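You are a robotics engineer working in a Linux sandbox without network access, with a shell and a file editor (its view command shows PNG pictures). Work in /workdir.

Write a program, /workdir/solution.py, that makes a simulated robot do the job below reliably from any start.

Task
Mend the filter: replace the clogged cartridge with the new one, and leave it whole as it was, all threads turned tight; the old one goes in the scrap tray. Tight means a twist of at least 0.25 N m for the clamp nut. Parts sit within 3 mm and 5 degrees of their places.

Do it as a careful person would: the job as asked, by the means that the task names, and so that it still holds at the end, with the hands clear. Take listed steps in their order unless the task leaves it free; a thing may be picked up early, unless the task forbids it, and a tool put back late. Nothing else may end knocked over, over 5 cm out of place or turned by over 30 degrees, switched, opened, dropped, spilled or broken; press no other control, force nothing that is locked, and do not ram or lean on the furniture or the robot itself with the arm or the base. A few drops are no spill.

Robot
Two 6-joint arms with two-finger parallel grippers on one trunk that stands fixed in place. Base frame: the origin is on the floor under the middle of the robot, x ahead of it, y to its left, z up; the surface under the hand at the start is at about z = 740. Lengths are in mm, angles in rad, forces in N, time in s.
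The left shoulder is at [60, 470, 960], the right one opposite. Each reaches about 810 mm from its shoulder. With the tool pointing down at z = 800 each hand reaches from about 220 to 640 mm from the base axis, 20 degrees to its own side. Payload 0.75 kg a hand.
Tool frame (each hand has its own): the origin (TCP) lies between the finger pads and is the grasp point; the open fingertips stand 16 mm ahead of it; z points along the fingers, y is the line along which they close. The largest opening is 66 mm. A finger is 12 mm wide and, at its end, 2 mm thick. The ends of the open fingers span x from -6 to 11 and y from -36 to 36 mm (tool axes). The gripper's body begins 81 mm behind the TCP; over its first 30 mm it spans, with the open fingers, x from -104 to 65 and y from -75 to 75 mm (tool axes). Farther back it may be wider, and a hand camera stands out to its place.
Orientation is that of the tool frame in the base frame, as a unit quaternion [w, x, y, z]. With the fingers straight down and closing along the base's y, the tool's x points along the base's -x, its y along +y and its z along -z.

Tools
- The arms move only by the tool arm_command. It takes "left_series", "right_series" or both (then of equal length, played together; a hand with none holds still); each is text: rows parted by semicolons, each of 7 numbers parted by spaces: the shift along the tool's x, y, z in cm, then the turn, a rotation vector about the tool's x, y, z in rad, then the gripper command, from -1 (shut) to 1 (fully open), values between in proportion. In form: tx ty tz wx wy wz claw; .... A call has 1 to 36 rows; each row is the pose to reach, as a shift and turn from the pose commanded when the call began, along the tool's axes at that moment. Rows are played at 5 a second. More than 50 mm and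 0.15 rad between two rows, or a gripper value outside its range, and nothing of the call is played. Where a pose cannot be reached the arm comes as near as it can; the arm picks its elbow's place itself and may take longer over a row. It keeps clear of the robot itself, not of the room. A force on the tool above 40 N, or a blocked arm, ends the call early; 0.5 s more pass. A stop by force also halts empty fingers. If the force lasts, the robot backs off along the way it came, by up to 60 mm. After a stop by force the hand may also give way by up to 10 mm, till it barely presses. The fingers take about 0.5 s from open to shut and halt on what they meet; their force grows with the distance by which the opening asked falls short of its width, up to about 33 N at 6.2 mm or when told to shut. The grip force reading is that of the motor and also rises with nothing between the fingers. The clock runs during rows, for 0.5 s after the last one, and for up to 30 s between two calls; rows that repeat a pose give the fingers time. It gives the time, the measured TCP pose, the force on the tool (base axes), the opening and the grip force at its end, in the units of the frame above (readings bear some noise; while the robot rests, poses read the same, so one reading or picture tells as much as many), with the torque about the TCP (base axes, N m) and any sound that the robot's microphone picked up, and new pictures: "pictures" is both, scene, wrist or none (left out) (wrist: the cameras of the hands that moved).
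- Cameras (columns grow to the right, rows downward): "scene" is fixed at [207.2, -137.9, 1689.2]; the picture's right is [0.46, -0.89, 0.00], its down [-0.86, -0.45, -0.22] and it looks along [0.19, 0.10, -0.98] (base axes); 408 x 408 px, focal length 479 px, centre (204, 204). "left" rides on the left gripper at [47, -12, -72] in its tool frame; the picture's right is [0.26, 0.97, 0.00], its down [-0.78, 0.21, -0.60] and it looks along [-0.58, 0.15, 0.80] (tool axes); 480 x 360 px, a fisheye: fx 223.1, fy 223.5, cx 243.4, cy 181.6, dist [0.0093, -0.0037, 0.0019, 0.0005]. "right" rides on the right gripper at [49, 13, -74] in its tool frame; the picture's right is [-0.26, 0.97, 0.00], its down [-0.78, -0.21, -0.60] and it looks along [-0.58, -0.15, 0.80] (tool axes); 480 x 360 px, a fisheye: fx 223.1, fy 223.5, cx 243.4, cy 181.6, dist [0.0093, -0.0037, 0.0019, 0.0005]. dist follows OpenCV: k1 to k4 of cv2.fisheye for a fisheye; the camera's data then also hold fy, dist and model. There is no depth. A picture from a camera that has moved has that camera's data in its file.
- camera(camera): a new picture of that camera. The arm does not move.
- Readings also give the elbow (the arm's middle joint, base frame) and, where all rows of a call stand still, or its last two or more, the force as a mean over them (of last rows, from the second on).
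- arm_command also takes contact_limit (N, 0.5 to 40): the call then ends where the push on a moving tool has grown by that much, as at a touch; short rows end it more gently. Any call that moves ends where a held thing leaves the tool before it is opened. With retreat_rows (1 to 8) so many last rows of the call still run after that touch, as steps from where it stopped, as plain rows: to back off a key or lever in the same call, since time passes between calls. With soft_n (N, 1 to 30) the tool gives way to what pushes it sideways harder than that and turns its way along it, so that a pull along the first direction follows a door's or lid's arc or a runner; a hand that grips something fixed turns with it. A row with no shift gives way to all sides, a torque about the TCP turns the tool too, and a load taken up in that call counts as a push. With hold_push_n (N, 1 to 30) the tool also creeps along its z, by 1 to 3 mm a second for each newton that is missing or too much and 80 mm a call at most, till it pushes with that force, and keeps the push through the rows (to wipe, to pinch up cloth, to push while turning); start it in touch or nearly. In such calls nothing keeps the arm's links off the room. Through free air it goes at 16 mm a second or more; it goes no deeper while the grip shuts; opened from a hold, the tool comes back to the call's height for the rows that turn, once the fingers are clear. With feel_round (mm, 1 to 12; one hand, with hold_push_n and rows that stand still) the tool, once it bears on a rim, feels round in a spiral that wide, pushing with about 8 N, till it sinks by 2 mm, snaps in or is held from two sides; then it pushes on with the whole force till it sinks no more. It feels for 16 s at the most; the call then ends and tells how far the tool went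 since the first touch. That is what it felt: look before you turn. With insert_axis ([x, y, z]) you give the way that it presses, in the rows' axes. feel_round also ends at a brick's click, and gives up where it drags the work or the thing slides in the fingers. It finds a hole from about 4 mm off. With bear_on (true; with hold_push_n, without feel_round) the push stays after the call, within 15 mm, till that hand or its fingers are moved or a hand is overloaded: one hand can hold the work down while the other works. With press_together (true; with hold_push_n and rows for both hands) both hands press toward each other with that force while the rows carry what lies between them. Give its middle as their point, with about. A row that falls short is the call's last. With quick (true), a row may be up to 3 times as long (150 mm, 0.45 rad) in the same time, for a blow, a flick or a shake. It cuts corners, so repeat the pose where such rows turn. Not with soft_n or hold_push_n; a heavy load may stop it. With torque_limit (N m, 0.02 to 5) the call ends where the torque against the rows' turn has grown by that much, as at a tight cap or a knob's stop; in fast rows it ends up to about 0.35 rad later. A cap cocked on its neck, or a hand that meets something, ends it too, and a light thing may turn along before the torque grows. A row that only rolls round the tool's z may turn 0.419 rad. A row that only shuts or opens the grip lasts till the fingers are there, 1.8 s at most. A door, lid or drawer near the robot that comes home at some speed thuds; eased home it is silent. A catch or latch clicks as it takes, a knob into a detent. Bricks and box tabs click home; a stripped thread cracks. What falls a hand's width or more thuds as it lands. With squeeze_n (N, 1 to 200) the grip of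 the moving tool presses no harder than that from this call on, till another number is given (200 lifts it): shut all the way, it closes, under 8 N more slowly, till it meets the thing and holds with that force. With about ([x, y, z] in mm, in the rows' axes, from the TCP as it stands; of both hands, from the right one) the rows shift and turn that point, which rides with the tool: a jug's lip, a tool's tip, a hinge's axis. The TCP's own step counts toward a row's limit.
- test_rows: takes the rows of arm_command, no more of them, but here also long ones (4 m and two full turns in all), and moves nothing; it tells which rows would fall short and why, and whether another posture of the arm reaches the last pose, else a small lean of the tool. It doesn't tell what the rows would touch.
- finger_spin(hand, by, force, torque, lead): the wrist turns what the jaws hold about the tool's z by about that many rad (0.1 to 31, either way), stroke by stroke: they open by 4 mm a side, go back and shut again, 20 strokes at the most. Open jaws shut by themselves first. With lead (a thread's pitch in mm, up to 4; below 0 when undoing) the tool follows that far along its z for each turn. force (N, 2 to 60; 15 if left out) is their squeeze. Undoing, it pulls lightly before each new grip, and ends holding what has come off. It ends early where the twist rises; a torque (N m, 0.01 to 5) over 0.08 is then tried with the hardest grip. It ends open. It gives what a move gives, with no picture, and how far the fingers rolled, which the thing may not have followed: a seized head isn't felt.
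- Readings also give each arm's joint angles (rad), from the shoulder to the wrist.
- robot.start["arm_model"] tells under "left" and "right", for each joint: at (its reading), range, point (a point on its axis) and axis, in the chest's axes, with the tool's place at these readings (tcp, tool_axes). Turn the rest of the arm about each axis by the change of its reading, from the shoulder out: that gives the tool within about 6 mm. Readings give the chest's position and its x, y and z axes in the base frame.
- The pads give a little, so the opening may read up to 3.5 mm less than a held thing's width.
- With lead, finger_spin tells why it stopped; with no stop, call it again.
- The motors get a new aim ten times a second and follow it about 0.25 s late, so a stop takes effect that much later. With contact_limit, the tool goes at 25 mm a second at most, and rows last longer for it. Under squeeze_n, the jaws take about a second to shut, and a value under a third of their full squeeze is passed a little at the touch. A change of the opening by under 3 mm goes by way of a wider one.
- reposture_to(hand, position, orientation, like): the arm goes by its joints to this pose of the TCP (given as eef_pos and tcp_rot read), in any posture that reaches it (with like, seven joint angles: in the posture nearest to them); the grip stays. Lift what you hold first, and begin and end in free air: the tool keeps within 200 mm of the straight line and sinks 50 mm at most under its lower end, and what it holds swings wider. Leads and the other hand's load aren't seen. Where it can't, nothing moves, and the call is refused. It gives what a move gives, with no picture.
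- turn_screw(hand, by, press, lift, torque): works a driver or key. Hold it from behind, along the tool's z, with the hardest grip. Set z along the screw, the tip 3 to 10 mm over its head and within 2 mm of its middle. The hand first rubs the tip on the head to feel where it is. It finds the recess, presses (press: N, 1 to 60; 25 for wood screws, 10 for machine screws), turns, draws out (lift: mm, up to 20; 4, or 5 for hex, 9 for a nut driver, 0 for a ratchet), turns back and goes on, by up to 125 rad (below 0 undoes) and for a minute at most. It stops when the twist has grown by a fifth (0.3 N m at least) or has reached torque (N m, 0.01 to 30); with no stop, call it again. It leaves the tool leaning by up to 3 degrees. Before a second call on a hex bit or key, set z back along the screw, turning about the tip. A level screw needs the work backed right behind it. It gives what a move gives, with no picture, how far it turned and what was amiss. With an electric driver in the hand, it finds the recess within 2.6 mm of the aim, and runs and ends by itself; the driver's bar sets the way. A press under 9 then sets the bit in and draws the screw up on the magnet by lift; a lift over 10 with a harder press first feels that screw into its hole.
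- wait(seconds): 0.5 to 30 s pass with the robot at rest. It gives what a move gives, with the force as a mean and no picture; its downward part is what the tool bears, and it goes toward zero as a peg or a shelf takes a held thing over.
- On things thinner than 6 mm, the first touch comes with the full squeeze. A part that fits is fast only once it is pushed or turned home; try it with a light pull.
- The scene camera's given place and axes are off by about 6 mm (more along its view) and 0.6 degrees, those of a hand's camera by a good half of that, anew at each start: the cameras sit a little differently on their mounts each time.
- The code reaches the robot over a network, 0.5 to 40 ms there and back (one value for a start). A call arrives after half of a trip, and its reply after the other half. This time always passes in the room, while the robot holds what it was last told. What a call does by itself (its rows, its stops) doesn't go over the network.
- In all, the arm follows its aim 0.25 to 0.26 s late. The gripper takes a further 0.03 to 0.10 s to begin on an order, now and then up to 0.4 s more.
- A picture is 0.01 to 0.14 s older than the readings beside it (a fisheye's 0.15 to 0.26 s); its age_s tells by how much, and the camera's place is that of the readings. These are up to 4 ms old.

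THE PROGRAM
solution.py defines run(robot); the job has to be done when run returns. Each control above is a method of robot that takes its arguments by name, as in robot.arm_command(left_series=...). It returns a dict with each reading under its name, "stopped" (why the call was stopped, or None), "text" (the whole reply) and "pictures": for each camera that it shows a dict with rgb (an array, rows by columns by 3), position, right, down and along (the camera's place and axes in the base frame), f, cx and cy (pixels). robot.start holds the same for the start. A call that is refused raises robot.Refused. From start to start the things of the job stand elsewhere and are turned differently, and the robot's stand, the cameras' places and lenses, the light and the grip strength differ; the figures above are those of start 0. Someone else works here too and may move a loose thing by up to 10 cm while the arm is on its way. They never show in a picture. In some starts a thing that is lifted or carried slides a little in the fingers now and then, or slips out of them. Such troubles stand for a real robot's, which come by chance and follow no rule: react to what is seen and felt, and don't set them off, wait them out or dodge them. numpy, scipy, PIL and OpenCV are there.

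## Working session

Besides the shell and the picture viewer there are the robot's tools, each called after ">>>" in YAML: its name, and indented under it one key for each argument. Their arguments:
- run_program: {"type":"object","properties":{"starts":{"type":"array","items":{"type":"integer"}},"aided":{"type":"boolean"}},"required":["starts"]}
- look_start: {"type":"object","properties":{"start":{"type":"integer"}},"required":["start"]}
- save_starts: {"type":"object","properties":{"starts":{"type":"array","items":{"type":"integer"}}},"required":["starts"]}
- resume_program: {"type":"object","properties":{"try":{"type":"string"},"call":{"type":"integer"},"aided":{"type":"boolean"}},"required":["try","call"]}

Start 0 reads:
clock: 0.0
left_eef_pos: [271.5, 101.8, 1084.4]
left_tcp_rot: [-0.005, 0.002, 1.0, 0.008]
left_ft_force: [0.1, 0.0, 0.2]
left_torque: [-0.05, -0.03, 0.04]
left_opening: 66.3
left_grasp_force: 0.0
left_joint angles: [1.049, 0.251, 0.0, 1.157, 0.002, 1.751, 1.045]
left_elbow: [124.2, 355.0, 1239.2]
right_eef_pos: [268.0, -108.4, 1084.0]
right_tcp_rot: [-0.005, -0.002, 1.0, -0.009]
right_ft_force: [-0.4, -0.2, 0.7]
right_torque: [0.0, 0.0, 0.01]
right_opening: 66.1
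right_grasp_force: 0.0
right_joint angles: [1.049, 0.223, 0.0, 1.199, 0.002, 1.74, 1.044]
right_elbow: [121.6, -362.4, 1239.2]
chest position: [0.1, -0.1, 959.9]
chest axes: [[1.0, 0.0004, 0.0], [-0.0004, 1.0, 0.0], [0.0, 0.0, 1.0]]
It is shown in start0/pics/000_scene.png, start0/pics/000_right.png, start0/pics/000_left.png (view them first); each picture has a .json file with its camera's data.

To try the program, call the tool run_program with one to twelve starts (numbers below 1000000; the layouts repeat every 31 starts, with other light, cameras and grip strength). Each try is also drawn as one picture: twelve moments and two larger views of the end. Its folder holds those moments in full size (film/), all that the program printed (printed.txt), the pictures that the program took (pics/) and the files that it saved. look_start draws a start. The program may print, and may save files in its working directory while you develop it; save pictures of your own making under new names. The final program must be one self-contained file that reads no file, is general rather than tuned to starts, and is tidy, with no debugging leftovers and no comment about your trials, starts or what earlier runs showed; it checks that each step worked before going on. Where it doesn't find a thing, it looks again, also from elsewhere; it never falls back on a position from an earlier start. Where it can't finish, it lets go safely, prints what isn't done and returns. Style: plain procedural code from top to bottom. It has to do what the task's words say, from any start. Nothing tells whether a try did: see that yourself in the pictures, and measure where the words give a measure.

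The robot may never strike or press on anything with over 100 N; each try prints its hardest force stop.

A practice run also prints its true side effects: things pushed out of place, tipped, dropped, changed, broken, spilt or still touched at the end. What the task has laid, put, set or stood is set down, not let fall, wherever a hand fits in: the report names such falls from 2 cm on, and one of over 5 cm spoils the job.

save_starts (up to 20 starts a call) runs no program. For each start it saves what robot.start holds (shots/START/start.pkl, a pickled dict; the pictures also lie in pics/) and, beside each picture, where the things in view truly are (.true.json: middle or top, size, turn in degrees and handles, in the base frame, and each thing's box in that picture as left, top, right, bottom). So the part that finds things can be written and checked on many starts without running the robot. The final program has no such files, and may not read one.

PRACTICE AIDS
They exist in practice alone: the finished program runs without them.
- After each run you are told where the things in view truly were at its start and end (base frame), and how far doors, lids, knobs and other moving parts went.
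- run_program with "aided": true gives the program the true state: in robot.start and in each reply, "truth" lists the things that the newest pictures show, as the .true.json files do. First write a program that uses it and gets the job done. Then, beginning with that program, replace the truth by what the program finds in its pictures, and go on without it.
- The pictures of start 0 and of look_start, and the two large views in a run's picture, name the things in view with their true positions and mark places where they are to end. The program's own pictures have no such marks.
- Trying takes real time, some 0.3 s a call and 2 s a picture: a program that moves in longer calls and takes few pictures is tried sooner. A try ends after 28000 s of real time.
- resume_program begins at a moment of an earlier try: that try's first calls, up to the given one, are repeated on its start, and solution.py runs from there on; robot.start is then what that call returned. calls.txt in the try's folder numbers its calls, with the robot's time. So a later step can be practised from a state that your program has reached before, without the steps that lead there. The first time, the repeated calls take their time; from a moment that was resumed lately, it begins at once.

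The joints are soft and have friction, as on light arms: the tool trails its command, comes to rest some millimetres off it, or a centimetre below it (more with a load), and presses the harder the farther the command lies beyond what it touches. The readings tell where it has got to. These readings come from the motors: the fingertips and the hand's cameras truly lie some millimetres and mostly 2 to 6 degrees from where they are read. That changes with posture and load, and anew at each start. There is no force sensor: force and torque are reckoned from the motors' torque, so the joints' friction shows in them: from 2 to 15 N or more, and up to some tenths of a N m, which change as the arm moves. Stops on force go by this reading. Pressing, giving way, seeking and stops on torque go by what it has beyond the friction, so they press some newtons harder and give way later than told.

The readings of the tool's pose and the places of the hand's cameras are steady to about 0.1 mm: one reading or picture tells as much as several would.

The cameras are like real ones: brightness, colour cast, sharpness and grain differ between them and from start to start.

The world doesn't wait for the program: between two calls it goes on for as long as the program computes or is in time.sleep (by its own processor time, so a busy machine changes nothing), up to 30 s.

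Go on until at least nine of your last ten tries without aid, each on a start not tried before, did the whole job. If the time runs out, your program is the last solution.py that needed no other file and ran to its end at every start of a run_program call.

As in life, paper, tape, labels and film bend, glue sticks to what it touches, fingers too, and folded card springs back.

```bash
cd /workdir; ls -laR . | head -50; cat start0/pics/*.json; nproc; free -g
```

```text
.:
total 16
drwxr-xr-x  4 agent agent 4096 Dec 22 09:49 .
drwxr-xr-x 22 root  root  4096 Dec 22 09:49 ..
drwxr-xr-x  2 agent agent 4096 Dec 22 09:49 pics
drwxr-xr-x  3 agent agent 4096 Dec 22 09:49 start0

./pics:
total 8
drwxr-xr-x 2 agent agent 4096 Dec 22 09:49 .
drwxr-xr-x 4 agent agent 4096 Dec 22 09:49 ..

./start0:
total 12
drwxr-xr-x 3 agent agent 4096 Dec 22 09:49 .
drwxr-xr-x 4 agent agent 4096 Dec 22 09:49 ..
drwxr-xr-x 2 agent agent 4096 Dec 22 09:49 pics

./start0/pics:
total 724
drwxr-xr-x 2 agent agent   4096 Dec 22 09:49 .
drwxr-xr-x 3 agent agent   4096 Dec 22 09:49 ..
-rw-r--r-- 1 agent agent    270 Jan  1  1970 000_left.json
-rw-r--r-- 1 agent agent 233607 Jan  1  1970 000_left.png
-rw-r--r-- 1 agent agent    273 Jan  1  1970 000_right.json
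-rw-r--r-- 1 agent agent 225804 Jan  1  1970 000_right.png
-rw-r--r-- 1 agent agent    196 Jan  1  1970 000_scene.json
-rw-r--r-- 1 agent agent 251613 Jan  1  1970 000_scene.png
{"position": [224.4, 88.5, 1156.6], "right": [-0.2526, 0.9674, 0.0175], "down": [0.7823, 0.1936, 0.592], "along": [0.5694, 0.1633, -0.8057], "f": 223.1, "cx": 243.4, "cy": 181.6, "fy": 223.5, "dist": [0.0093, -0.0037, 0.0019, 0.0005], "model": "fisheye", "age_s": 0.191}{"position": [220.5, -94.7, 1158.8], "right": [0.2522, 0.9675, -0.0191], "down": [0.7828, -0.1924, 0.5918], "along": [0.5688, -0.1642, -0.8059], "f": 223.1, "cx": 243.4, "cy": 181.6, "fy": 223.5, "dist": [0.0093, -0.0037, 0.0019, 0.0005], "model": "fisheye", "age_s": 0.22}{"position": [207.2, -137.9, 1689.2], "right": [0.4649, -0.8854, 0.0], "down": [-0.864, -0.4537, -0.2183], "along": [0.1933, 0.1015, -0.9759], "f": 479.0, "cx": 204.0, "cy": 204.0, "age_s": 0.112}2
               total        used        free      shared  buff/cache   available
Mem:               3           0           3           0           0           3
Swap:              0           0           0
```

View /workdir/start0/pics/000_scene.png

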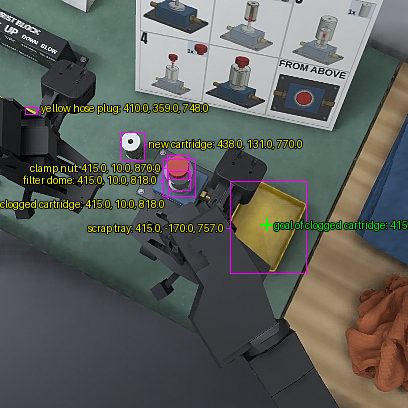

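View /workdir/start0/pics/000_right.png

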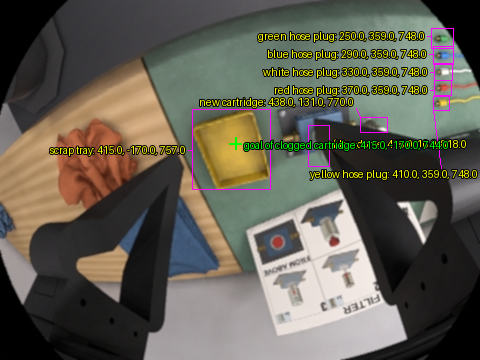

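View /workdir/start0/pics/000_left.png

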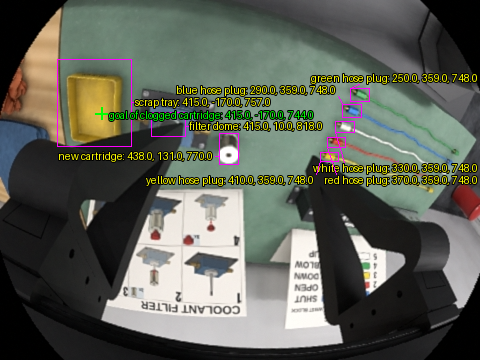

